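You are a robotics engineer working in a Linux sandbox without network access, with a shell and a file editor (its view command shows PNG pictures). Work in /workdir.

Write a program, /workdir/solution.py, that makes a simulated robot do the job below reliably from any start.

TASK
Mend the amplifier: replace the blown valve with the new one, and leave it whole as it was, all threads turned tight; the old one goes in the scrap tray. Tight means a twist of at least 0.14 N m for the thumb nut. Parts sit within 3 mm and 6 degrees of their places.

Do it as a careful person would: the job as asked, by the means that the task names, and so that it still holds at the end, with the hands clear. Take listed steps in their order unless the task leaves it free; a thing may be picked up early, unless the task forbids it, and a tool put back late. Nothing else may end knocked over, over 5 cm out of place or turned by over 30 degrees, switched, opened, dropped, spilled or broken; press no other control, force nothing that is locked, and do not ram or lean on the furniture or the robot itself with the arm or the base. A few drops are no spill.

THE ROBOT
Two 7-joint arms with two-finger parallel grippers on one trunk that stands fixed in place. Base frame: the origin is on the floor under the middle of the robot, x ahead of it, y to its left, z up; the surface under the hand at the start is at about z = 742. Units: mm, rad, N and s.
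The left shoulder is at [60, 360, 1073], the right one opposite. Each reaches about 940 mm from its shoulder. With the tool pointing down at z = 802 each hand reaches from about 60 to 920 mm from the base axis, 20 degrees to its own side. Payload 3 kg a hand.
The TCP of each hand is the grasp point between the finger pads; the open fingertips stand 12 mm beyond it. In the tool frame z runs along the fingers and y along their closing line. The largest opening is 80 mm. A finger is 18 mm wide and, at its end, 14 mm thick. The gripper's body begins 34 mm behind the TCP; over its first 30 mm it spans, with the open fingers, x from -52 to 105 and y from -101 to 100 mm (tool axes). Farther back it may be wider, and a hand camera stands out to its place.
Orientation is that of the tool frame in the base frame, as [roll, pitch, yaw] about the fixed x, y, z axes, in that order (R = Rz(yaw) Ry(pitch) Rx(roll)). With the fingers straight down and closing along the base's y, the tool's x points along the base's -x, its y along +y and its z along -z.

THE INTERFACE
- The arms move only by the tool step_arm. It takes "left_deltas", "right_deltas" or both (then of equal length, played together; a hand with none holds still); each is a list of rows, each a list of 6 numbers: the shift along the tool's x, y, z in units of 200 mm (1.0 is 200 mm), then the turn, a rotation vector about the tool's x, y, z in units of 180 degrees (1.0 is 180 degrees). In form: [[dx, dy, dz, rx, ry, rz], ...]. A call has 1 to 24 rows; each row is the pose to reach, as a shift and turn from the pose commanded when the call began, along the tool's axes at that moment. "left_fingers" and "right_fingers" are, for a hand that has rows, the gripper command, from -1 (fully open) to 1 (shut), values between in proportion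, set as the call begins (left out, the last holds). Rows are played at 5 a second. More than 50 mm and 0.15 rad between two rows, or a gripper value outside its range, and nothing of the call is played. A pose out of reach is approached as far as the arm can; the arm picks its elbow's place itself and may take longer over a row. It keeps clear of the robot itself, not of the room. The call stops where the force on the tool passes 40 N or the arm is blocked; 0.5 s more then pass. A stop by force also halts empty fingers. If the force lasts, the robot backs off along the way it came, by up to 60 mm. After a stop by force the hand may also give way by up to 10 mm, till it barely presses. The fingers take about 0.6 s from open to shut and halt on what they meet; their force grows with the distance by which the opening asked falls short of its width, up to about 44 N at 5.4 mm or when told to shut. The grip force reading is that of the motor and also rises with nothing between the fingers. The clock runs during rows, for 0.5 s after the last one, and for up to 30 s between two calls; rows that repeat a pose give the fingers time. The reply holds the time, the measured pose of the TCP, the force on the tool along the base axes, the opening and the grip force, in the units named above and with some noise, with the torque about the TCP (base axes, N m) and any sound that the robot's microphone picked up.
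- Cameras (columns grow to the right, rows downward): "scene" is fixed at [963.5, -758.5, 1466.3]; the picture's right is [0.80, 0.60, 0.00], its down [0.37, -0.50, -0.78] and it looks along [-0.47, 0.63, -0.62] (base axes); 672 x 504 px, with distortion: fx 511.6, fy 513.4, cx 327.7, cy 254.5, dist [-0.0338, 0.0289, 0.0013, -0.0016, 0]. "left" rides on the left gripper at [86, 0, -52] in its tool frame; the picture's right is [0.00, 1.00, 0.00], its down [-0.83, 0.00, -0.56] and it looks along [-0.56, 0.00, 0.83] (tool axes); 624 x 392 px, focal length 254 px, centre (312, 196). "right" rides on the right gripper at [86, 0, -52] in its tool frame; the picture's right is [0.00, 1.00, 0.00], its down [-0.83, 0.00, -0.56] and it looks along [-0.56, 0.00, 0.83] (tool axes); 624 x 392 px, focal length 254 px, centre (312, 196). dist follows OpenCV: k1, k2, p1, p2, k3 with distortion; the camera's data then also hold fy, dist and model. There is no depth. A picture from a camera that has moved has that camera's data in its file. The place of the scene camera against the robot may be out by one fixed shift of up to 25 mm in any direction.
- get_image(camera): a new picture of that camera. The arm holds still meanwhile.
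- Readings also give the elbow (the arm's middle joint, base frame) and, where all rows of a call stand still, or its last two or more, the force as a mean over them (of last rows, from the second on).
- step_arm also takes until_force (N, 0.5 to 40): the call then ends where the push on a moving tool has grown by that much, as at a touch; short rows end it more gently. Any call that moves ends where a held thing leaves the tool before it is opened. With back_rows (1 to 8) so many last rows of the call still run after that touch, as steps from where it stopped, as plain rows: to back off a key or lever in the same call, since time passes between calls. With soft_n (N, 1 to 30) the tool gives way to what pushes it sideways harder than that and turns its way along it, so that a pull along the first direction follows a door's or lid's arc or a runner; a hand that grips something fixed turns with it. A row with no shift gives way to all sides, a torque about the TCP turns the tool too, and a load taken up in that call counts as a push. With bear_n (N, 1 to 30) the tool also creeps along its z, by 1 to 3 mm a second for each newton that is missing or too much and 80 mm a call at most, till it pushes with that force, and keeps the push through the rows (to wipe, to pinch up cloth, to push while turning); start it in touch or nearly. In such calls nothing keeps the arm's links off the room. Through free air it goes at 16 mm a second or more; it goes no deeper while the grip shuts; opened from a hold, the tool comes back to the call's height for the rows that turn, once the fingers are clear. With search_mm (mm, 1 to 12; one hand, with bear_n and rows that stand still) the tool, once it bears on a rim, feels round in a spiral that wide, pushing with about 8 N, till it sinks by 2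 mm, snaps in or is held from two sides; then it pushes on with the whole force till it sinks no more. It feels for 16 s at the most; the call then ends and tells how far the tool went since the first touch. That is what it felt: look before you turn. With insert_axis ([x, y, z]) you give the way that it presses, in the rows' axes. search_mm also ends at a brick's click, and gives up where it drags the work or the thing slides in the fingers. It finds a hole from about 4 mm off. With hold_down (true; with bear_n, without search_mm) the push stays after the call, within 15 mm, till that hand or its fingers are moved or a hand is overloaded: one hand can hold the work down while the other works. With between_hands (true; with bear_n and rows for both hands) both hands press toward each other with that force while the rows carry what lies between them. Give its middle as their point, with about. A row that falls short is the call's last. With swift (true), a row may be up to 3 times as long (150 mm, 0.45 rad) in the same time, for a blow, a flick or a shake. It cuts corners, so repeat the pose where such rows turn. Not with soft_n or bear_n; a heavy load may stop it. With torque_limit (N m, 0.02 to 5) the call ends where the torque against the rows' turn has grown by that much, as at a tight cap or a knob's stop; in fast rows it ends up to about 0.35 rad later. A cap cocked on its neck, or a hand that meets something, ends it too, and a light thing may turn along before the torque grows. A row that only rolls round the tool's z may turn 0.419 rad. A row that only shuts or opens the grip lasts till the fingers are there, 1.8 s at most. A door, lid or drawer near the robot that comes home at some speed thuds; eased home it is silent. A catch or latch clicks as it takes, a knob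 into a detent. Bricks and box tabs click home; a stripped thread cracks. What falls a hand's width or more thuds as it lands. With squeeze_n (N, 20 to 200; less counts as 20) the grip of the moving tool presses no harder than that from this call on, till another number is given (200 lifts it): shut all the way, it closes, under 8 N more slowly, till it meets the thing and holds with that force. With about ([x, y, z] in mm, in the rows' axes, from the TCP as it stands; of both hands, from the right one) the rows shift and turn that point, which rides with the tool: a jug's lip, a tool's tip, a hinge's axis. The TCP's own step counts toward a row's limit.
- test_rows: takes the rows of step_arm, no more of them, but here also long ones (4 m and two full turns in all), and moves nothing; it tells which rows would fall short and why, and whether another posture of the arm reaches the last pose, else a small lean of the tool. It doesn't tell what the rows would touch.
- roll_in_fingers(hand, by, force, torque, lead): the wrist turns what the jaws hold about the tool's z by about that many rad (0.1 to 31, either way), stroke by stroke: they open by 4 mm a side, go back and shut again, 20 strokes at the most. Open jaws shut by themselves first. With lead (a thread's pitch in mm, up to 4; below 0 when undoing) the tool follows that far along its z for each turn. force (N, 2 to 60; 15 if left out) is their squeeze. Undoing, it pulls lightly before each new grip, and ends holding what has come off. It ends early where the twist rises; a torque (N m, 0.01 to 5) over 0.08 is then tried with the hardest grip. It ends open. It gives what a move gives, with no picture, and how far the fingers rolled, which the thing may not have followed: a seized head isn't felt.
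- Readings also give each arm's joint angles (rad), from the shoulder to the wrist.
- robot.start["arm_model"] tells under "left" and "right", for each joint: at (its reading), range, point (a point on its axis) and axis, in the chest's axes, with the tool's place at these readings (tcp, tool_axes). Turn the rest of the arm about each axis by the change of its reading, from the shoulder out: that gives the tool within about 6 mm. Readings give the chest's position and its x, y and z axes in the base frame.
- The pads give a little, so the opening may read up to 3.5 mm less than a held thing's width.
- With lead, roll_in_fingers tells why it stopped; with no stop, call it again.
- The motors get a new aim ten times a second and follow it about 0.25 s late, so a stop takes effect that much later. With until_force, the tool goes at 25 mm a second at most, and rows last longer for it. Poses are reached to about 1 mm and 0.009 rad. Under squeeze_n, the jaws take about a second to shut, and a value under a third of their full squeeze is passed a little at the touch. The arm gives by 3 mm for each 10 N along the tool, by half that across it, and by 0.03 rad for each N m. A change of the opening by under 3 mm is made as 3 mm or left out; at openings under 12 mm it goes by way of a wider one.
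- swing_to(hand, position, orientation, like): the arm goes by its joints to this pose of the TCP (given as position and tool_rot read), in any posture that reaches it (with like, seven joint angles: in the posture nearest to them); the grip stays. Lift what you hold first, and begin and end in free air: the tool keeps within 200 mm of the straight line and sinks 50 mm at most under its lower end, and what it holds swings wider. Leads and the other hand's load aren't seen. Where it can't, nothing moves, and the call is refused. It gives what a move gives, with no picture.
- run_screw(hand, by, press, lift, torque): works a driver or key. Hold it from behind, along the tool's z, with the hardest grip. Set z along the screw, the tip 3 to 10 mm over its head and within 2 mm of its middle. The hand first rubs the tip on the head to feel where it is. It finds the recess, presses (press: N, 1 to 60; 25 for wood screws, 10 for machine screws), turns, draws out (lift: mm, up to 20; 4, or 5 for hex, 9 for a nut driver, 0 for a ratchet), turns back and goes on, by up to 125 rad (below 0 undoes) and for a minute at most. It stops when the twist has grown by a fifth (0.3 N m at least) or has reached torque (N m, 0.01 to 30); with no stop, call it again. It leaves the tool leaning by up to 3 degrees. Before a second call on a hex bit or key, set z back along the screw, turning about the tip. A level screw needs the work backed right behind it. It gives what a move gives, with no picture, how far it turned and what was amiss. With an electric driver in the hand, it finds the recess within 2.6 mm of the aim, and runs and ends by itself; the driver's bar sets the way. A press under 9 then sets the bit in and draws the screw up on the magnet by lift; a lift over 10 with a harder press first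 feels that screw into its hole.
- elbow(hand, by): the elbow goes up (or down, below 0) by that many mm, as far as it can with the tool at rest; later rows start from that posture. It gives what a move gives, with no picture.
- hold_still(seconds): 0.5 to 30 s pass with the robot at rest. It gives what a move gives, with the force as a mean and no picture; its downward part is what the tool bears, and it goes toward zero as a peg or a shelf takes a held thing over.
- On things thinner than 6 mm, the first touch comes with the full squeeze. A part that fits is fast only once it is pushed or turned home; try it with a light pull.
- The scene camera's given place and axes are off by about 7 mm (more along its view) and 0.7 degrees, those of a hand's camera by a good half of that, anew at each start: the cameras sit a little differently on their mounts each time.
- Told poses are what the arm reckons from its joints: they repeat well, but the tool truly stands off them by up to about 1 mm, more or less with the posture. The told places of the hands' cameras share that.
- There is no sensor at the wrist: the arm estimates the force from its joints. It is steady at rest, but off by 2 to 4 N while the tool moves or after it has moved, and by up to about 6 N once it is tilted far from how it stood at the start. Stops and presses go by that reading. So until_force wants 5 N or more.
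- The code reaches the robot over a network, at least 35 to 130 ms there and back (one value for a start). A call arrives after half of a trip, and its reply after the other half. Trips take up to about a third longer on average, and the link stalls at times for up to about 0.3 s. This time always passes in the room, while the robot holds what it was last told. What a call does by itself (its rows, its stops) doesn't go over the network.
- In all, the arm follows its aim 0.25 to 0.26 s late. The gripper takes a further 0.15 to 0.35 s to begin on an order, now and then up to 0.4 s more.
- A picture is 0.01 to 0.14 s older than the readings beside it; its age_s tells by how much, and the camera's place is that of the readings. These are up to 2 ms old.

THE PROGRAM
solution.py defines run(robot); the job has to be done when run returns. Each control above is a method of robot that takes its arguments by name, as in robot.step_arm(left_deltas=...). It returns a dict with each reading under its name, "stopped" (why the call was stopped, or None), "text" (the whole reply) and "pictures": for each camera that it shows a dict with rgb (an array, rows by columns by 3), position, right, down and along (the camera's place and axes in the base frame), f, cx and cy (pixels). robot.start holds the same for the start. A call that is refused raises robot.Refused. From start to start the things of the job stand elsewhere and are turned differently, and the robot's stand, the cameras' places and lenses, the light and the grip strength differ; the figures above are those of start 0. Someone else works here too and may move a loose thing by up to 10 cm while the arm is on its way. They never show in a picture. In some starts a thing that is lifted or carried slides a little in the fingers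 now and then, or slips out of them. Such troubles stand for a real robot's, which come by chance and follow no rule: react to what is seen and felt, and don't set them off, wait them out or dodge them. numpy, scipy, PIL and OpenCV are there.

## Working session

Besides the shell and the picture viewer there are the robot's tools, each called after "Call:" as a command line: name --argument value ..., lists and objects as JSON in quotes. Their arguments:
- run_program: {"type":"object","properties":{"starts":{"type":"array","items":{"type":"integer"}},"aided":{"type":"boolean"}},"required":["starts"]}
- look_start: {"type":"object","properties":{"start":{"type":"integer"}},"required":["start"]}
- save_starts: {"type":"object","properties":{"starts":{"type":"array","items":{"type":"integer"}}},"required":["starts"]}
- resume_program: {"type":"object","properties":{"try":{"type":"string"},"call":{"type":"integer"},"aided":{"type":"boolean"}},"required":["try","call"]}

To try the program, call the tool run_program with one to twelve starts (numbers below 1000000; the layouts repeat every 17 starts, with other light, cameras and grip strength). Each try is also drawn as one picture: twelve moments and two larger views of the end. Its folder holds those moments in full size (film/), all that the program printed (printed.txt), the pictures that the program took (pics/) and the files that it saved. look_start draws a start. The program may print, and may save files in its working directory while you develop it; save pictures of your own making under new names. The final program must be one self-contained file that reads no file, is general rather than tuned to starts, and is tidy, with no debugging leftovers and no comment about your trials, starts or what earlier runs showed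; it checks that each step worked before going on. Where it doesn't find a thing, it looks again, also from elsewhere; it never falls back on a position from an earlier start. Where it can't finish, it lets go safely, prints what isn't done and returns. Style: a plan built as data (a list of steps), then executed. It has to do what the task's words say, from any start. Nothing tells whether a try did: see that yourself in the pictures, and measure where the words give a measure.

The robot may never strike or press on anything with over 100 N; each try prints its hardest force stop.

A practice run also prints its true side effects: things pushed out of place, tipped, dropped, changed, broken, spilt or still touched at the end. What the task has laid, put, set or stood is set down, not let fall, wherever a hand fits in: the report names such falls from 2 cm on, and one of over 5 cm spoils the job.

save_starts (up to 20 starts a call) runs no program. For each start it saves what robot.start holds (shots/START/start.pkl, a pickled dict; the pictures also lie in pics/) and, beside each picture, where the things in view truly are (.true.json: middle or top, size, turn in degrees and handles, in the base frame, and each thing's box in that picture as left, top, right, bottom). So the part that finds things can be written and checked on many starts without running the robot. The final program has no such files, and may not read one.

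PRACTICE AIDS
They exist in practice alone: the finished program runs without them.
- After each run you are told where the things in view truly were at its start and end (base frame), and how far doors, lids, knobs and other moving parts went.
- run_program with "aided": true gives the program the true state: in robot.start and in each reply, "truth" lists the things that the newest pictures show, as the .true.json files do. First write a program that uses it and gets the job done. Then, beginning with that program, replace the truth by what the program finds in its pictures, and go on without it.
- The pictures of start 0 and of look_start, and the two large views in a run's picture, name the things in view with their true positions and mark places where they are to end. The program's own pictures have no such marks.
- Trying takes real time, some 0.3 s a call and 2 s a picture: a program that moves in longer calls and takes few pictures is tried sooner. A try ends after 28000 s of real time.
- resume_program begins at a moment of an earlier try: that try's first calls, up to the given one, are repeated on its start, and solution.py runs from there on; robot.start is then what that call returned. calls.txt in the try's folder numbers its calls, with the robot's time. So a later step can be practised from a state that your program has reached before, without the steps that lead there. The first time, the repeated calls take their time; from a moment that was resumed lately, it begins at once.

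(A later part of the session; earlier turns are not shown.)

```bash
cd /workdir; cat src/a_base.py src/f_job.py
```

```text
"""Replace the blown valve of the amplifier and put the amplifier together again.

Units are mm, rad, N and s in the robot's base frame. The steps of the job are listed in PLAN at the end of the file.
"""
import copy
import itertools
import math
import re
from collections import namedtuple

import cv2
import numpy as np
from scipy.ndimage import map_coordinates
from scipy.optimize import least_squares
from scipy.spatial.transform import Rotation

X, Y, Z = np.eye(3)
FLAT = np.array([1.0, 1.0, 0.0])
UPRIGHT, LYING, UPSIDE_DOWN = 0.0, math.pi / 2, math.pi
FITTED, HELD, RESTING, LOST = "fitted", "held", "resting", "lost"

# Heights of the working surfaces, and one that clears the other things on the bench.
TABLE, MAT, BOARD, TALLEST = 740.0, 742.0, 750.0, 855.0

# The amplifier. Its frame lies under the socket, with x along the cage's strap and the front towards -y.
DECK, SEATED, STRAP, NUT_TOP, CAGE_TOP = 795.5, 797.0, 887.0, 900.0, 904.0
POST = 62.0
KEY_MARK = np.array([0.0, -32.8, DECK])

# The loose parts. Places on a valve are measured along it from the tip of its spigot.
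NUT_HEIGHT, NUT_WIDTH, CAGE_HEIGHT, CAGE_WIDTH, VALVE_LENGTH = 13.0, 22.0, 96.0, 46.0, 89.0
BASE_RADIUS, GLASS_RADIUS, BASE_FROM, BASE_TO = 16.0, 14.5, 14.0, 34.0

# Things on the amplifier to keep clear of, as blocks: the middle of the top, and half the length and the width.
AMP_BLOCKS = [([-52, 0, DECK], [140, 70]), ([0, -77, 780], [88, 8]), ([-99, -41, 849], [12, 12]),
              ([-95, 42, 846], [11, 11]), ([-152, 0, 858], [34, 62]),
              ([POST, 0, 894], [6, 6]), ([-POST, 0, 894], [6, 6])]
VALVE_BLOCKS = [([0, 0, SEATED + VALVE_LENGTH], [16, 16])]
CAGE_BLOCKS = [([0, 0, CAGE_TOP], [23, 23]), ([0, 0, STRAP], [73, 10])]


class Trouble(Exception):
    """A step did not work out, and has to be taken again."""


# ---------------------------------------------------------------------------------------------------- geometry

def turn(vector):
    return Rotation.from_rotvec(vector).as_matrix()


def turn_of(matrix):
    return Rotation.from_matrix(matrix).as_rotvec()


def norm(vector):
    return np.linalg.norm(vector, axis=-1)


def unit(vector):
    return np.asarray(vector, float) / max(np.linalg.norm(vector), 1e-9)


def wrap(angle):
    return (angle + math.pi) % math.tau - math.pi


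def heading(angle):
    return np.array([math.cos(angle), math.sin(angle), 0.0])


def bearing(vector):
    return math.atan2(vector[1], vector[0])


def level(point, z):
    return np.asarray(point, float) * FLAT + Z * z


def down(yaw, lean=0.0):
    """Tool axes with the fingers down and the camera looking towards yaw. A lean takes the wrist back from there."""
    return turn(Z * yaw) @ turn(-Y * lean) @ np.diag([-1.0, 1.0, -1.0])


def grid(centre, half, cell, yaw=0.0):
    """Level points round a centre; the first index runs along yaw."""
    a, b = (np.arange(-round(h / cell), round(h / cell) + 1) * cell for h in np.broadcast_to(half, 2))
    return centre + a[:, None, None] * heading(yaw) + b[None, :, None] * heading(yaw + math.pi / 2)


def ramp(value, zero, one):
    return np.clip((value - zero) / (one - zero), 0, 1).astype(np.float32)


class Place:
    """Where a thing is, how it is turned about the vertical, and how far its top is tilted that way."""

    def __init__(self, point, yaw=0.0, tilt=UPRIGHT):
        self.point, self.yaw, self.tilt = np.asarray(point, float), float(yaw), tilt
        self.axes = np.array([heading(yaw), heading(yaw + math.pi / 2), Z])

    def __call__(self, local):
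        return self.point + np.asarray(local, float) @ self.axes

    def local(self, point):
        return (np.asarray(point, float) - self.point) @ self.axes.T

    def axis(self):
        return self.axes[0] * math.sin(self.tilt) + Z * math.cos(self.tilt)

    def apart(self, points):
        return norm((points - self.point) * FLAT)

    def blocks(self, blocks):
        return [Block(self(top), self.yaw, half, DECK if top[2] > DECK else TABLE) for top, half in blocks]


class Block(Place):
    """An upright box, given by the middle of its top."""

    def __init__(self, top, yaw, half, foot=TABLE):
        super().__init__(top, yaw)
        self.half, self.foot = np.asarray(half, float), foot

    def depth(self, points):
        """How far inside its sides the points lie."""
        return (self.half - np.abs(self.local(points)[..., :2])).min(-1)

    def corners(self, margin=0.0):
        x, y = self.half + margin
        return self(list(itertools.product((-x, x), (-y, y), (margin, self.foot - self.point[2]))))
# ---------------------------------------------------------------------------------------------------- the job

NEAR, FAR = 0, 1
NUT_TRIES = [(0, 0), (0, 0), (2, 0), (-2, 0), (0, 2), (0, -2)]
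SOCKET_TRIES = [(0, 0), (2.5, 0), (-2.5, 0), (0, 2), (0, -2), (5, 0), (-5, 0)]
CAGE_TRIES = sorted(itertools.product((0, 1.5, -1.5, 3, -3), (0, 1.5, -1.5), (0, 0.02, -0.02)),
                    key=lambda shift: math.hypot(shift[0], abs(shift[1]) + POST * abs(shift[2])))[:21]


class Job(Workplace):
    """The steps of the repair. Each of them can be taken again after a trouble."""

    def __init__(self, robot):
        super().__init__(robot)
        self.cage, self.tray = Part(CAGE, FITTED, CAGE_BLOCKS), Part(TRAY)
        self.old, self.new = Part(OLD_VALVE, FITTED, VALVE_BLOCKS), Part(NEW_VALVE, LOST, VALVE_BLOCKS)
        self.nuts = self.landmarks = None
        self.cage_home = None  # the hand's first pose on the cage, in the amplifier's frame
        self.key_error = 0.0

    # -- the bench and the amplifier

    def survey(self):
        views = []
        for arm, spots in ((self.right, [(400, -400), (400, -600)]), (self.left, [(380, 470), (450, 100), (640, 130)])):
            for x, y in spots:
                arm.move(np.array([x, y, 1100.0]), down(0.0), 45.0)
                view = arm.look()
                arm.gain = arm.gain * view.balance()
                views.append(View(view.data, arm.fix, arm.gain))
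        self.amp = find_amp(views[-1]) or self.search_amp(self.left)
        self.bench = Bench(views, self.amp.blocks(AMP_BLOCKS)[0])
        ends = [self.amp(X * side * POST) for side in (1, -1)]
        self.arm = min((self.left, self.right), key=lambda arm: max(norm((end - arm.shoulder) * FLAT) for end in ends))
        posts = sorted((X * POST, -X * POST), key=lambda post: norm(self.amp(post) - self.arm.shoulder))
        self.nuts = [Nut(post) for post in posts]
        self.parts = [self.cage, self.tray, self.old, self.new, *self.nuts]
        for part in (self.tray, self.new):
            found = [(place, score) for view in views[:2] for place, score in self.sightings(view, part.kind)
                     if score > 0.6 and self.bench.mat.depth(place.point) > -30]
            if found:
                part.state, part.place = RESTING, best(found)[0]

    def search_amp(self, arm):
        for x, y in ((670, 100), (640, 280), (640, -80), (500, 100)):
            arm.travel(np.array([x, y * arm.side, 1060.0]), down(0.0))
            amp = find_amp(arm.look())
            if amp:
                return amp
        raise Trouble("I cannot find the amplifier")

    def look_at_amp(self):
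        """A picture from above the socket with the camera at the front."""
        arm, axes = self.use(self.arm), down(self.amp.yaw + math.pi / 2)
        arm.travel(arm.drawn_in(self.amp(Z * CLEAR), axes), axes)
        return arm.look()

    def measure_amp(self):
        """Measure the amplifier's place and that of the hand's camera together."""
        arm = self.arm
        arm.open(80)
        first = self.look_at_amp()
        self.amp = find_amp(first) or self.search_amp(arm)
        sightings = []
        for aside in (0.0, -0.7, 0.7):
            axes = down(self.amp.yaw + math.pi / 2 + aside)
            arm.move(arm.drawn_in(self.amp(Z * 940) + axes[:, 0] * 35, axes), axes)
            view = arm.look()
            sightings.append((view.data, amp_sightings(view, self.amp)))
        if sum(len(pairs) for _, pairs in sightings) < 22:
            raise Trouble("I cannot make out the cage")
        self.amp, fix, misfit = fit_amp(sightings, self.amp, arm.pads)
        if misfit > 1.5:
            raise Trouble("the pictures of the amplifier do not agree")
        arm.fix = fix
        self.landmarks = Landmarks(self.look_at_amp(), self.amp)
        before = self.landmarks.follow(View(first.data, fix, arm.gain), self.amp)
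        if before is None or norm(before.point - self.amp.point) > 2.5:
            raise Trouble("the amplifier moved while I measured it")

    def track_amp(self):
        """Find out where the amplifier stands now: it creeps while it is worked on, and somebody may move it."""
        for _ in range(4):
            view = self.look_at_amp()
            amp = self.landmarks.follow(view, self.amp)
            near = amp is not None and norm(amp.point - self.amp.point) < 4
            self.amp = amp or find_amp(view) or self.search_amp(self.arm)
            if near:
                return view
        raise Trouble("I have lost sight of the amplifier")

    # -- the thumb nuts

    def thread(self, nut):
        """The thread of the nut's post, with the nut at the height that its turns so far give it."""
        return Thread(self.arm, self.amp(nut.post + Z * (NUT_TOP + min(nut.turns * PITCH / math.tau, THREAD))))

    def gate(self, nut):
        """The point before its post by which a nut comes and goes, so that it is not carried over the amplifier."""
        return self.amp(nut.post + [0, -100, NUT_CLEAR])

    def reach_nut(self, nut, way):
        """Bring the open fingers round the nut on its post, ready for a stroke."""
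        arm = self.arm
        arm.open(34)
        self.track_amp()
        thread = self.thread(nut)
        arm.travel(*thread.pose(-way * thread.half, 25))
        arm.settle(arm.point)
        if arm.feel(-Z * 25):
            raise Trouble("the fingers met something beside the thumb nut")
        return thread

    def unscrew_nut(self, index):
        nut = self.nuts[index]
        thread = self.reach_nut(nut, 1)
        while nut.turns < 12 * math.tau:
            thread.shut(HARDEST if nut.turns < math.pi else GENTLE)
            nut.turns += thread.stroke(1)
            if nut.turns > 4 * math.tau and thread.is_free():
                self.arm.hold(nut, nut_grip(thread.lean))
                return
            thread.go_back(1)
        raise Trouble("the thumb nut does not come off")

    def suits_nut(self, nut):
        lean = self.thread(nut).lean
        return lambda arm, grip: arm is self.arm and grip.width == NUT_WIDTH and abs(grip.lean() - lean) < 0.01

    def take_nut(self, nut):
        """Take up a loose nut, from the bench or, if it has fallen back there, from its post."""
        if nut.state == LOST:
            view, thread = self.track_amp(), self.thread(nut)
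            top, score = fit_nut(view, thread.top)
            if score > 0.7 and top.tilt == UPRIGHT and top.apart(thread.top) < 12:
                thread.top = thread.top if top.apart(thread.top) < 5 else top.point
                self.grasp(self.arm, nut, *thread.pose(0.0), nut_grip(thread.lean))
                self.arm.shift(Z * 4)
                return
        views = self.find(nut)
        self.pick(nut, nut_holds(nut.place, self.thread(nut).lean), views, self.suits_nut(nut))

    def at_post(self, nut):
        return self.arm.held is nut and Place(self.amp(nut.post)).apart(self.arm.point) < 20

    def park_nut(self, index):
        nut = self.nuts[index]
        if not self.holder():
            self.take_nut(nut)
        if self.at_post(nut):
            self.arm.shift(Z * 5)
            self.arm.move(self.gate(nut), pace=25.0)
        self.put_aside(NUT_CLEAR)

    def start_nut(self, index):
        """Set the nut on its post and turn it till a light pull no longer lifts it."""
        arm, nut = self.arm, self.nuts[index]
        self.track_amp()
        self.fetch(nut, lambda: self.take_nut(nut), self.suits_nut(nut))
        for x, y in NUT_TRIES:
            thread = self.thread(nut)
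            thread.top = thread.top + [x, y, 0]
            point, axes = thread.pose(thread.half, 8)
            arm.travel(level(point, NUT_CLEAR) if self.at_post(nut) else self.gate(nut), axes, NUT_CLEAR)
            arm.settle(point, pace=20.0)
            above = arm.lower(point[2] - 8)
            if abs(above) < 5:
                thread.top = thread.top + Z * (above - 1.2)
                turned = thread.stroke(-1)
                if not thread.is_free():
                    nut.turns = THREAD / PITCH * math.tau - turned
                    arm.release(FITTED, 12)
                    arm.rise(arm.point[2] + 25)
                    return
            arm.rise(NUT_CLEAR)
        self.park_nut(index)
        raise Trouble("the thumb nut does not take the thread")

    def tighten_nut(self, index):
        """Run the nut down. It is tight when it has stood the twist three times running, with the hardest grip."""
        nut, firm = self.nuts[index], 0
        thread = self.reach_nut(nut, -1)
        while nut.turns > 2 * thread.half:
            thread.shut(GENTLE)
            nut.turns -= thread.stroke(-1)
            thread.go_back(-1)
        for _ in range(15):
            thread.shut(HARDEST)
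            firm = firm + 1 if thread.sweep(-1, torque_limit=TIGHT) else 0
            thread.stroke(-1)
            thread.go_back(-1)
            if firm == 3:
                nut.turns = 0.0
                self.arm.rise(self.arm.point[2] + 25)
                return
        raise Trouble("the thumb nut does not get tight")

    # -- the cage

    def cage_in_hand(self):
        view, (point, _) = self.arm.look(), self.arm.measured()
        return fit_held_cage(view, Place(point + Z * (CAGE_HEIGHT / 2 - end_grip(CAGE).middle[2]), self.arm.yaw()))

    def suits_cage(self, arm, grip):
        return arm is self.arm and not grip.crosswise() and arm.points_down()

    def stands_on_amp(self):
        view = self.track_amp()
        return self.cage.state == FITTED or find_dots(view, Place(self.amp(Z * CAGE_TOP), self.amp.yaw), 16)[1] > 0.6

    def take_cage(self):
        arm, grip = self.arm, end_grip(CAGE)
        if self.cage.state == RESTING or not self.stands_on_amp():
            views = self.find(self.cage)
            self.pick(self.cage, rod_holds(CAGE, self.cage.place), views, self.suits_cage)
            return
        yaw = max((self.amp.yaw, self.amp.yaw + math.pi), key=lambda yaw: arm.roll_room(self.amp.point, yaw))
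        point = self.amp(Z * (CAGE_TOP - CAGE_HEIGHT / 2 + grip.middle[2]))
        self.grasp(arm, self.cage, point, down(yaw), grip)
        if self.cage_home is None:
            above, _ = self.cage_in_hand()
            self.cage_home = Place(self.amp.local(arm.measured()[0] + Z * above), yaw - self.amp.yaw)
        arm.rise(point[2] + 15, 4.0)
        arm.rise(CLEAR)

    def park_cage(self):
        if not self.holder():
            self.take_cage()
        self.put_aside()

    def refit_cage(self):
        """Bring the cage back to the very pose that it was taken from, allowing for how it now lies in the fingers."""
        arm = self.arm
        self.track_amp()
        self.fetch(self.cage, self.take_cage, self.suits_cage)
        home = Place(self.amp(self.cage_home.point), self.amp.yaw + self.cage_home.yaw)
        arm.travel(arm.drawn_in(level(home.point, CLEAR), down(home.yaw)), down(home.yaw))
        slid, turned = self.cage_in_hand()
        arm.settle(arm.drawn_in(home(Z * (90 - slid)), arm.axes, 1.0), down(home.yaw - turned), 10.0)
        for up in (60, 18):
            if arm.feel(arm.drawn_in(home(Z * (up - slid)), arm.axes, 1.0) - arm.point):
                raise Trouble("the cage caught on the valve")
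        for along, across, more in CAGE_TRIES:
            arm.settle(home([along, across, 16 - slid]), down(home.yaw - turned + more), 8.0)
            arm.lower(home.point[2] - slid)
            slid, turned = self.cage_in_hand()
            if arm.measured()[0][2] + slid < home.point[2] + 2.5:
                arm.release(FITTED, 20)
                arm.rise(arm.point[2] + 40)
                return
            arm.shift(Z * 6)
        raise Trouble("the cage's strap does not go over the posts")

    # -- the valves

    def take_valve(self, valve, suits):
        """Pull a valve from the socket, or take it up from wherever it stands or lies."""
        arm, grip, views = self.arm, end_grip(valve.kind), None
        if valve.state == FITTED:
            self.track_amp()
            point = self.amp(Z * (SEATED + VALVE_LENGTH / 2 + grip.middle[2]))
            self.grasp(arm, valve, point, down(self.amp.yaw + math.pi / 2), grip)
            arm.rise(point[2] + 30, 3.0)
            arm.move(self.amp([0, -95, point[2] + 60]), pace=25.0)
            return
        if valve.state == LOST and valve.place and self.amp.apart(valve.place.point) < 40:
            views = self.examine(valve, self.amp, [1.5, 7, 13], arm, valve.kind._replace(stances=[(UPRIGHT, 0)]))
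        if views:
            valve.place = Place(valve.place.point, self.amp.yaw + math.pi)
        views = views or self.find(valve)
        self.pick(valve, rod_holds(valve.kind, valve.place), views, suits)

    def find_tray(self, arm=None):
        views = self.find(self.tray, arm)
        self.tray.state = RESTING
        return views

    def is_scrapped(self):
        """Look whether the blown valve, which no hand holds, lies in the scrap tray."""
        self.old.state = LOST
        views, tray = self.find_tray(), self.tray.place
        if np.mean([view.shows("steel", grid(tray.point, (45, 25), 3.0, tray.yaw)) for view in views]) > 0.06:
            self.old.state, self.old.place = RESTING, Place(tray.point + 7 * Z, tray.yaw, LYING)
        return self.old.state == RESTING

    def scrap_valve(self):
        def suits(_, grip):
            return grip.passable()

        if self.old.state in (RESTING, LOST) and self.is_scrapped():
            return
        self.fetch(self.old, lambda: self.take_valve(self.old, suits), suits)
        arm = self.right
        self.bring_to(arm, crosswise=True)
        self.find_tray(arm)
        tray = self.tray.place
        floor = level(tray.point, self.bench.height(grid(tray.point, 30, 30, tray.yaw)).max() + 3)

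        def room(spot):
            point, axes = rest_pose(OLD_VALVE, arm.grip, spot)
            return min(arm.roll_room(point, spot.yaw), 0.5) + 0.3 * self.is_clear(point + HAND @ axes.T, 10)

        self.set_down(arm, max((Place(floor, tray.yaw + more) for more in (0, math.pi)), key=room))
        if not self.is_scrapped():
            raise Trouble("the blown valve does not lie in the scrap tray")

    def stripe_in(self, view):
        """The stripe of the valve in the amplifier's hand, with its roll from the camera's side; or None."""
        point, axes = self.arm.measured()
        stripe = Stripe(view, point + axes[:, 2] * (self.arm.grip.middle[2] + VALVE_LENGTH / 2), -axes[:, 2])
        stripe.roll = bearing(stripe.direction @ axes)
        return stripe if stripe.score > 0.45 else None

    def find_stripe(self):
        """Look for the stripe with the holding hand's camera, and else with the other's while the valve is rolled."""
        arm, other = self.arm, self.partner(self.arm)
        stripe = self.stripe_in(arm.look())
        if stripe:
            return stripe
        self.come_to_meeting(arm, arm.grip)
        other.open(80)
        self.come_to_meeting(other, end_grip(NEW_VALVE, -1), back=70.0)
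        other.shift(60 * other.axes[:, 2], 20.0)
        for roll in (2.1, -2.1, 1.05, -1.05, 0.0):
            arm.move(*self.meeting_pose(arm, arm.grip, roll))
            arm.rest()
            stripe = self.stripe_in(other.look())
            if stripe:
                other.shift(-60 * other.axes[:, 2], 20.0)
                return stripe
        raise Trouble("I cannot find the stripe on the new valve")

    def key_valve(self):
        """Take the valve afresh, with the other hand's help, till it sits right and its stripe faces the camera."""
        arm = self.arm
        for _ in range(3):
            stripe = self.find_stripe()
            if abs(stripe.along) > 5:
                arm.grip = arm.grip._replace(middle=arm.grip.middle - Z * stripe.along)
            if abs(stripe.roll) < 0.45 and abs(arm.grip.middle[2] - end_grip(NEW_VALVE).middle[2]) < 5:
                return
            self.hand_over(giver_roll=-stripe.roll / 2)
            self.hand_over(taker_roll=stripe.roll / 2)
        raise Trouble("I cannot turn the new valve to its key")

    def plug_valve(self):
        arm = self.arm
        stripe = self.stripe_in(self.track_amp())
        if stripe is None:
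            raise Trouble("I cannot find the stripe on the new valve")
        axes = down(self.amp.yaw + math.pi / 2 + stripe.roll - self.key_error)
        point = self.amp(Z * (SEATED + VALVE_LENGTH / 2 + arm.grip.middle[2])) - axes @ (stripe.offset @ arm.axes)
        inward = -heading(arm.azimuth(point))
        for x, y in SOCKET_TRIES:
            arm.settle(point + axes @ [x, y, 0] + Z * 24, axes)
            arm.feel(-Z * 30, [7.0])
            arm.feel(inward * 3 - Z * 30, [22.0])
            if arm.heard("snap"):
                arm.settle(level(point, arm.measured()[0][2]))
                arm.release(FITTED, 15)
                arm.rise(point[2] + 40)
                return
            arm.shift(Z * 12)
        raise Trouble("the new valve does not go into the socket")

    def fit_valve(self):
        def suits(arm, grip):
            return grip.passable() and (arm is self.arm) == (grip.end() > 0)

        self.fetch(self.new, lambda: self.take_valve(self.new, suits), suits)
        self.bring_to(self.arm, crosswise=False)
        self.key_valve()
        self.plug_valve()
        stripe = Stripe(self.arm.look(), self.amp(Z * SEATED), Z)
        off_key = wrap(bearing(stripe.direction) - self.amp.yaw + math.pi / 2)
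        if stripe.score > 0.45 and (abs(off_key) > 0.08 or stripe.along > 6):
            self.key_error += np.clip(off_key / 2, -0.07, 0.07)
            raise Trouble("the new valve does not sit true in the socket")

    # -- getting clear

    def back_off(self):
        for arm in sorted((self.left, self.right), key=lambda arm: bool(arm.held)):
            arm.back_off()

    def clear_hands(self):
        if self.holder():
            self.put_aside()
        for arm in (self.left, self.right):
            arm.withdraw()


Step = namedtuple("Step", "name action arguments", defaults=[()])
PLAN = [
    Step("look over the bench", Job.survey),
    Step("measure the amplifier", Job.measure_amp),
    Step("unscrew the far thumb nut", Job.unscrew_nut, [FAR]),
    Step("put the far thumb nut aside", Job.park_nut, [FAR]),
    Step("unscrew the near thumb nut", Job.unscrew_nut, [NEAR]),
    Step("put the near thumb nut aside", Job.park_nut, [NEAR]),
    Step("put the cage aside", Job.park_cage),
    Step("lay the blown valve in the scrap tray", Job.scrap_valve),
    Step("fit the new valve", Job.fit_valve),
    Step("put the cage back", Job.refit_cage),
    Step("start the near thumb nut", Job.start_nut, [NEAR]),
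    Step("screw the near thumb nut tight", Job.tighten_nut, [NEAR]),
    Step("start the far thumb nut", Job.start_nut, [FAR]),
    Step("screw the far thumb nut tight", Job.tighten_nut, [FAR]),
    Step("take the hands clear", Job.clear_hands),
]
ATTEMPTS = 6


def carry_out(step, job, refused):
    """Take a step, and after a trouble take it again. Gives whether it worked."""
    for attempt in range(ATTEMPTS):
        try:
            if attempt:
                job.back_off()
            step.action(job, *step.arguments)
            return True
        except (Trouble, refused) as trouble:
            print(f"Trouble while I tried to {step.name}: {trouble}.")
    return False


def run(robot):
    job = Job(robot)
    for done, step in enumerate(PLAN):
        if not carry_out(step, job, robot.Refused):
            for last in (Step("get clear", Job.back_off), Step("let go", Job.clear_hands)):
                carry_out(last, job, robot.Refused)
            print("Stopped. Not done: " + "; ".join(left.name for left in PLAN[done:]) + ".")
            return
    print("The amplifier is mended.")
```

```bash
cd /workdir; cat src/c_arm.py src/d_grips.py
```

```text
# ---------------------------------------------------------------------------------------------------- the arms

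CLEAR = 1000.0  # at this height of the TCP, whatever it carries passes over the amplifier
NUT_CLEAR = 925.0  # and at this one, a thumb nut
LEAFLETS = 700.0  # beyond this x, tall things stand beside the amplifier
MEETING = np.array([500.0, 0.0, 1030.0])  # where a part's middle is when it changes hands


class Arm:
    """One arm with its gripper and camera. point and axes are the pose that it was last told to take."""

    def __init__(self, robot, name):
        start, model = robot.start, robot.start["arm_model"][name]
        self.robot, self.name, self.side = robot, name, 1 if name == "left" else -1
        self.reply = start
        self.point, self.axes = self.measured()
        self.shoulder = np.array(start["chest position"]) + np.array(model["point"][1]) @ np.array(start["chest axes"])
        self.roll_range = model["range"][6]
        self.held = self.grip = None  # the part that it carries, and how
        self.gain = 1.0
        self.pads = self.fit_pads(start["pictures"][name])
        self.fix = self.pads.fix

    def reading(self, name):
        return self.reply[f"{self.name}_{name}"]

    def measured(self):
        axes = Rotation.from_euler("xyz", self.reading("tool_rot")).as_matrix()
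        return np.array(self.reading("position"), float), axes

    def yaw(self):
        return bearing(self.axes[:, 1]) - math.pi / 2

    def points_down(self):
        return self.axes[2, 2] < -0.4

    def heard(self, sound):
        return any("heard" in line and sound in line for line in self.reply["text"].splitlines())

    def fit_pads(self, picture):
        point, axes = self.measured()
        turned = {key: np.asarray(picture[key]) @ axes for key in ("right", "down", "along")}
        return PadFit(dict(picture, position=(picture["position"] - point) @ axes, **turned))

    def look(self):
        self.rest()
        return View(self.robot.get_image(camera=self.name)["pictures"][self.name], self.fix, self.gain)

    def rest(self, seconds=0.6):
        self.reply = self.robot.hold_still(seconds=seconds)
        self.check_hold()

    # -- what the arm can reach

    def azimuth(self, point):
        return bearing(point - self.shoulder)

    def reaches(self, point, axes, margin=4.0):
        """Whether the wrist, 207 mm behind the TCP and 88 mm aside, comes within the arm's length of the shoulder."""
        way = self.shoulder - point + 207 * axes[:, 2]
        along = way @ axes[:, 2]
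        return math.hypot(along, norm(way - along * axes[:, 2]) - 88) <= 719.4 - margin

    def drawn_in(self, point, axes, margin=4.0):
        while not self.reaches(point, axes, margin):
            point = point - heading(self.azimuth(point))
        return point

    def roll_room(self, point, yaw):
        """How far the last joint is from its nearer stop with the fingers down at this yaw."""
        low, high = self.roll_range
        return (high - low) / 2 - abs(wrap(self.side * (yaw - self.azimuth(point)) - (low + high) / 2))

    def can_take(self, point, axes):
        """Ask the robot whether the arm gets to this pose from where it is."""
        poses = self.line(point, axes, 40.0)
        rows = self.rows(poses[::-math.ceil(len(poses) / 12)][::-1])
        return "every row is in reach" in self.robot.test_rows(**{f"{self.name}_deltas": rows})["text"]

    # -- moves

    def rows(self, poses):
        return [np.r_[(point - self.point) @ self.axes / 200, turn_of(self.axes.T @ axes) / math.pi].tolist()
                for point, axes in poses]

    def play(self, poses, opening=None, **options):
        """Go through the poses. Gives True if a push or a twist that was asked for ended the move."""
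        if opening is not None:
            options[f"{self.name}_fingers"] = 1 - opening / 40
        for first in range(0, len(poses), 24):
            batch = poses[first:first + 24]
            self.reply = self.robot.step_arm(**{f"{self.name}_deltas": self.rows(batch)}, **options)
            stopped = self.reply["stopped"]
            if stopped and "row's line" in stopped:
                point, axes = batch[min(int(re.search(r"row (\d+)", stopped).group(1)), len(batch)) - 1]
                way = point - self.point
                share = np.clip((self.measured()[0] - self.point) @ way / max(way @ way, 1e-9), 0, 1)
                self.point, self.axes = self.point + way * share, self.axes @ turn(turn_of(self.axes.T @ axes) * share)
            else:
                self.point, self.axes = self.measured() if stopped else batch[-1]
            self.check_hold(stopped or "")
            if stopped and options.keys() & {"until_force", "torque_limit"}:
                return True
            if stopped:
                raise Trouble(f"the {self.name} hand was {stopped}")
        return False

    def check_hold(self, stopped=""):
        if self.held and (self.reading("grip_width") < self.grip.width - 6 or "left the tool" in stopped):
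            part = self.leave(LOST)
            raise Trouble(f"the {part.kind.name} slipped out of the {self.name} hand")

    def line(self, point, axes, pace):
        """The poses on a straight way, pace mm apart, rolling the way that the last joint allows."""
        normal = np.cross(self.axes[:, 2], axes[:, 2])
        tilt = unit(normal) * math.atan2(norm(normal), self.axes[:, 2] @ axes[:, 2])
        roll = turn_of((turn(tilt) @ self.axes).T @ axes)[2]
        if abs(roll) > 0.5:
            swing = self.azimuth(point) - self.azimuth(self.point)
            joint = self.reading("joint angles")[6] - self.side * (roll + swing)
            roll += self.side * math.tau * round((joint - np.mean(self.roll_range)) / math.tau)
        only_rolls = norm(point - self.point) < 1 and norm(tilt) < 1e-3
        count = math.ceil(max(1e-6, norm(point - self.point) / pace,
                              math.hypot(norm(tilt), roll) / (0.33 if only_rolls else 0.13)))
        return [(self.point + (point - self.point) * t, turn(tilt * t) @ self.axes @ turn(Z * roll * t))
                for t in np.arange(1, count + 1) / count]

    def move(self, point, axes=None, pace=40.0, **options):
        return self.play(self.line(point, self.axes if axes is None else axes, pace), **options)

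    def shift(self, way, pace=10.0, **options):
        return self.move(self.point + way, pace=pace, **options)

    def feel(self, way, forces=(8.0, 10.0)):
        """Shift slowly. Gives whether something pushes back with each of the forces: a single reading may err."""
        goal = self.point + way
        return all(self.move(goal, pace=max(2.0, norm(goal - self.point) / 24), until_force=force) for force in forces)

    def lower(self, z):
        """Go straight down till something bears the tool, at most a little past z. Gives how far above z it ends."""
        for force in (6.0, 8.0):
            self.feel(Z * (z - 7 - self.point[2]), [force])
            above = self.measured()[0][2] - z
            if above < 3:
                break
        return above

    def rise(self, z, pace=12.0):
        """Go straight up as far as the arm's length allows, and inwards from there."""
        if z > self.point[2] + 0.5:
            heights = np.linspace(self.point[2], z, math.ceil((z - self.point[2]) / pace) + 2)[1:]
            self.play([(self.drawn_in(level(self.point, height), self.axes, 1.0), self.axes) for height in heights])

    def settle(self, point, axes=None, pace=25.0):
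        """Go to point, in free air, and take out what the arm falls short of it by."""
        self.move(point, axes, pace)
        for _ in range(3):
            self.rest()
            off = point - self.measured()[0]
            if norm(off * FLAT) < 0.35 or norm(off) > 5:
                return
            self.shift(off)

    def travel(self, point, axes, high=CLEAR):
        """Rise to high, cross the bench and come down. A small turn on the spot is made at once."""
        pace = 30.0 if self.held else 45.0
        if norm((point - self.point) * FLAT) > 15 or norm(turn_of(self.axes.T @ axes)) > 0.3:
            self.rise(high, pace)
            start, end = self.point, self.drawn_in(level(point, max(high, point[2])), axes)
            if abs(start[1] - end[1]) > 150:
                for stop in (start, end):
                    if stop[0] > LEAFLETS + 30:
                        self.move(stop - X * (stop[0] - LEAFLETS), pace=pace)
            self.move(end, axes, pace)
        if norm(point - self.point) + norm(self.axes - axes).max() > 1e-3:
            self.move(point, axes, pace)

    def withdraw(self):
        """Go to the arm's own side, high up and out of the other arm's way."""
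        home = np.array([380.0, 470.0 * self.side, 1100.0])
        if self.points_down():
            self.travel(home, down(0.0))
        else:
            self.move(home, down(0.0))
        if abs(self.reading("joint angles")[2]) > 0.4 and not self.held:  # the elbow has wandered aside
            self.reply = self.robot.swing_to(hand=self.name, position=home.tolist(), orientation=[math.pi, 0, math.pi],
                                             like=[0, -0.7, 0, 2.6, 0, 1.2, -0.3])

    # -- the gripper

    def open(self, opening):
        self.play([(self.point, self.axes)], opening)

    def shut(self, width, force):
        """Shut the fingers. Gives whether they hold something of about this width."""
        self.play([(self.point, self.axes)], 0, squeeze_n=force)
        return width - 3.5 < self.reading("grip_width") < width + 1.5

    def hold(self, part, grip):
        """From now on each move checks that the part is still in the fingers."""
        self.held, self.grip, part.state = part, grip, HELD

    def take(self, part, grip):
        if not self.shut(grip.width, GENTLE if part.kind is NUT else FIRM):
            raise Trouble(f"the {self.name} hand missed the {part.kind.name}")
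        self.hold(part, grip)

    def leave(self, state):
        """Note that the part is no longer carried, and where it is. Gives the part."""
        part, self.held = self.held, None
        part.state, part.place = state, self.grip.place(*self.measured())
        return part

    def release(self, state, spare=10):
        self.leave(state)
        self.open(self.grip.width + spare)

    def back_off(self):
        """Get clear after a trouble, the way that the fingers went in."""
        if not self.held:
            self.open(min(max(self.reading("grip_width") + 14, 40), 80))
        if self.points_down():
            self.rise(min(self.point[2] + 100, CLEAR))
        elif not self.held and norm(self.point - MEETING) < 75:
            self.shift(-70 * self.axes[:, 2], 20.0)
# ---------------------------------------------------------------------------------------------------- grips

GENTLE, FIRM, HARDEST = 25, 30, 200
LEANS = np.radians([-42, 30])  # how far the hand can lean either way with its fingertips on the bench
PITCH, THREAD, TIGHT = 1.0, 6.0, 0.15
STROKES = np.radians([(0, 75), (8, 60), (12, 50), (16, 45), (20, 40), (24, 35)])  # lean, half of the stroke


class Grip(namedtuple("Grip", "middle axis width")):
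    """How a part lies in the fingers: its middle and the way to its top, in the tool frame."""

    def crosswise(self):
        return abs(self.axis[2]) < 0.7

    def end(self):
        """1 if the fingers are nearer to the part's top, -1 if to its foot."""
        return -np.sign(self.middle @ self.axis)

    def passable(self):
        """Whether the other end of a valve or of the cage stands out straight, for the other hand to take."""
        return abs(self.axis[2]) > 0.99 or (abs(self.axis[0]) > 0.99 and self.middle[0] < -15)

    def lean(self):
        """The lean of the hand at which the part is upright."""
        return math.atan2(-self.axis[0], -self.axis[2])

    def place(self, point, axes):
        axis = axes @ self.axis
        if abs(axis[2]) < 0.7:
            return Place(point + axes @ self.middle, bearing(axis), LYING)
        return Place(point + axes @ self.middle, bearing(axes[:, 1]))


def rod_width(kind, along):
    return CAGE_WIDTH if kind is CAGE else 2 * (BASE_RADIUS if along < 0 else GLASS_RADIUS)


def end_grip(kind, end=1, crosswise=False):
    """The usual grip on the top (1) or the foot (-1) of a valve or of the cage."""
    if crosswise:
        return Grip(2 * Z - 19 * X, end * X, rod_width(kind, end))
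    return Grip((37 if kind is CAGE else 27) * Z, -end * Z, rod_width(kind, end))


def nut_grip(lean):
    """The grip that has the grooves of the pads on the nut's axis, and the fingertips just above its foot."""
    axis = Z @ down(0.0, lean)
    return Grip(7 * Z - 2 * axis, axis, NUT_WIDTH)


def nut_holds(place, lean):
    """Ways to take a nut, as (point, axes, width, cost). A nut that has fallen over is righted by leaning the hand."""
    yaws = place.yaw + np.radians(range(0, 360, 90 if place.tilt == LYING else 15))
    for yaw, lean in itertools.product(yaws, [lean, *LEANS, *np.radians([-30, -15, 0, 15])]):
        axes = down(yaw, lean)
        if abs(place.axis() @ axes[:, 1]) > 0.7:
            yield place.point - 7 * axes[:, 2], axes, NUT_HEIGHT, 16.0
        else:
            upright = Grip(None, place.axis() @ axes, NUT_WIDTH).lean()
            left_over = abs(upright - np.clip(upright, *LEANS))
            yield place.point + 2 * place.axis() - 7 * axes[:, 2], axes, NUT_WIDTH, 10 * left_over


def rod_holds(kind, place):
    """Ways to take a valve or the cage, as (point, axes, width, cost): from the top if it stands, else crosswise."""
    axis = place.axis()
    if place.tilt == UPRIGHT:
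        grip = end_grip(kind)
        for side, cost in ((-1, 0.0), (1, 20.0)):
            yield place.point + Z * grip.middle[2], down(place.yaw + side * math.pi / 2), grip.width, cost
        return
    options = ([-30], [1], [0]) if kind is CAGE else ([-28, -24, -19, -12, 8, 19, 24, 29], [1, -1], [0, -0.45, 0.45])
    for along, facing, lean, roll in itertools.product(*options, np.radians(range(-24, 25, 6))):
        ahead = -np.sign(along) * facing * axis
        axes = turn(axis * roll) @ down(bearing(ahead), math.asin(ahead[2]) + lean)
        yield (place.point + axis * along - 2 * axes[:, 2], axes, rod_width(kind, along),
               abs(abs(along) - 19) / 10 + 5 * abs(lean) + 6 * abs(roll))


def fingertips(opening):
    """Points on the ends of the open fingers, in the tool frame."""
    return np.array([[x, side * (opening / 2 + y), z] for x in (-9, 0, 9) for y, z in ((1, 12), (7, 12), (14, 12))
                     for side in (1, -1)])


# Points on the outside of the gripper's body, of its camera and of the wrist, in the tool frame.
HAND = np.array([[x, y, z] for x, z in ((-27, -35), (0, -35), (27, -35), (-33, -95), (33, -95))
                 for y in np.linspace(-102, 102, 13)]
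                + [[x, y, z] for x, z in ((-53, -44), (-53, -90), (75, -44), (106, -60)) for y in (-22, 0, 22)]
                + [radius * heading(k * math.pi / 6) + z * Z for radius, z in ((90, -125), (55, -200))
                   for k in range(12)])


def rest_pose(kind, grip, spot):
    """The pose, at the yaw of spot, in which the part or the fingertips touch the surface at spot."""
    lying = kind is not NUT and grip.crosswise()
    axes = down(spot.yaw, np.clip(wrap(2 * grip.lean() - math.pi) / 2 if lying else grip.lean(), *LEANS))
    point = spot.point + Z * half_sizes(kind, LYING if lying else UPRIGHT)[2] - axes @ grip.middle
    return level(point, max(point[2], spot.point[2] - (fingertips(0) @ axes[2]).min())), axes


class Thread:
    """The strokes that turn the nut on one post. The hand leans where the post is too far away to stand over it."""

    def __init__(self, arm, top):
        self.arm, self.top, self.yaw = arm, top, arm.azimuth(top)
        for self.lean, self.half in STROKES:
            if all(arm.reaches(*self.pose(side * self.half, NUT_TOP + 20 - top[2])) for side in (1, -1)):
                return
        raise Trouble("a thumb nut is out of reach")

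    def pose(self, angle, above=0.0):
        axes = down(self.yaw + angle, self.lean)
        return self.top + Z * (above - NUT_HEIGHT / 2) - axes @ nut_grip(self.lean).middle, axes

    def sweep(self, way, rise=0.0, **options):
        """Swing the hand to an end of the stroke; way is 1 for anticlockwise. Gives whether a twist stopped it."""
        start = wrap(self.arm.yaw() - self.yaw)
        swing = way * self.half - start
        shares = np.linspace(0, 1, math.ceil(abs(swing) / (0.14 if self.lean or options else 0.33)) + 1)
        stopped = self.arm.play([self.pose(start + swing * t, rise * t) for t in shares], **options)
        self.top = self.top + Z * rise
        return stopped

    def shut(self, force):
        if not self.arm.shut(NUT_WIDTH, force):
            raise Trouble("the fingers missed the thumb nut")
        self.centre()

    def centre(self):
        """Follow the nut where it pulls the hand aside, so that the strokes do not shove the amplifier."""
        pulled, across = self.arm.measured()[0] - self.arm.point, self.arm.axes[:, 1]
        self.top = self.top + 0.4 * across * (pulled @ across)

    def stroke(self, way):
        """One stroke with the nut in the fingers, following the pitch. Gives its angle."""
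        top = np.clip(self.top[2] + way * PITCH * self.half / math.pi, NUT_TOP, NUT_TOP + 2 * THREAD)
        self.sweep(way, top - self.top[2])
        self.centre()
        return 2 * self.half

    def go_back(self, way):
        """Let go of the nut and get ready for the next stroke."""
        self.arm.open(34)
        self.sweep(-way)

    def is_free(self):
        """Pull lightly: a nut that is off its thread comes along."""
        arm, before = self.arm, self.arm.measured()[0][2]
        arm.play([(arm.point + Z * 3.5, arm.axes)] * 2)
        free = arm.measured()[0][2] - before > 1.7
        if not free:
            arm.shift(-Z * 3.5)
        return free
```

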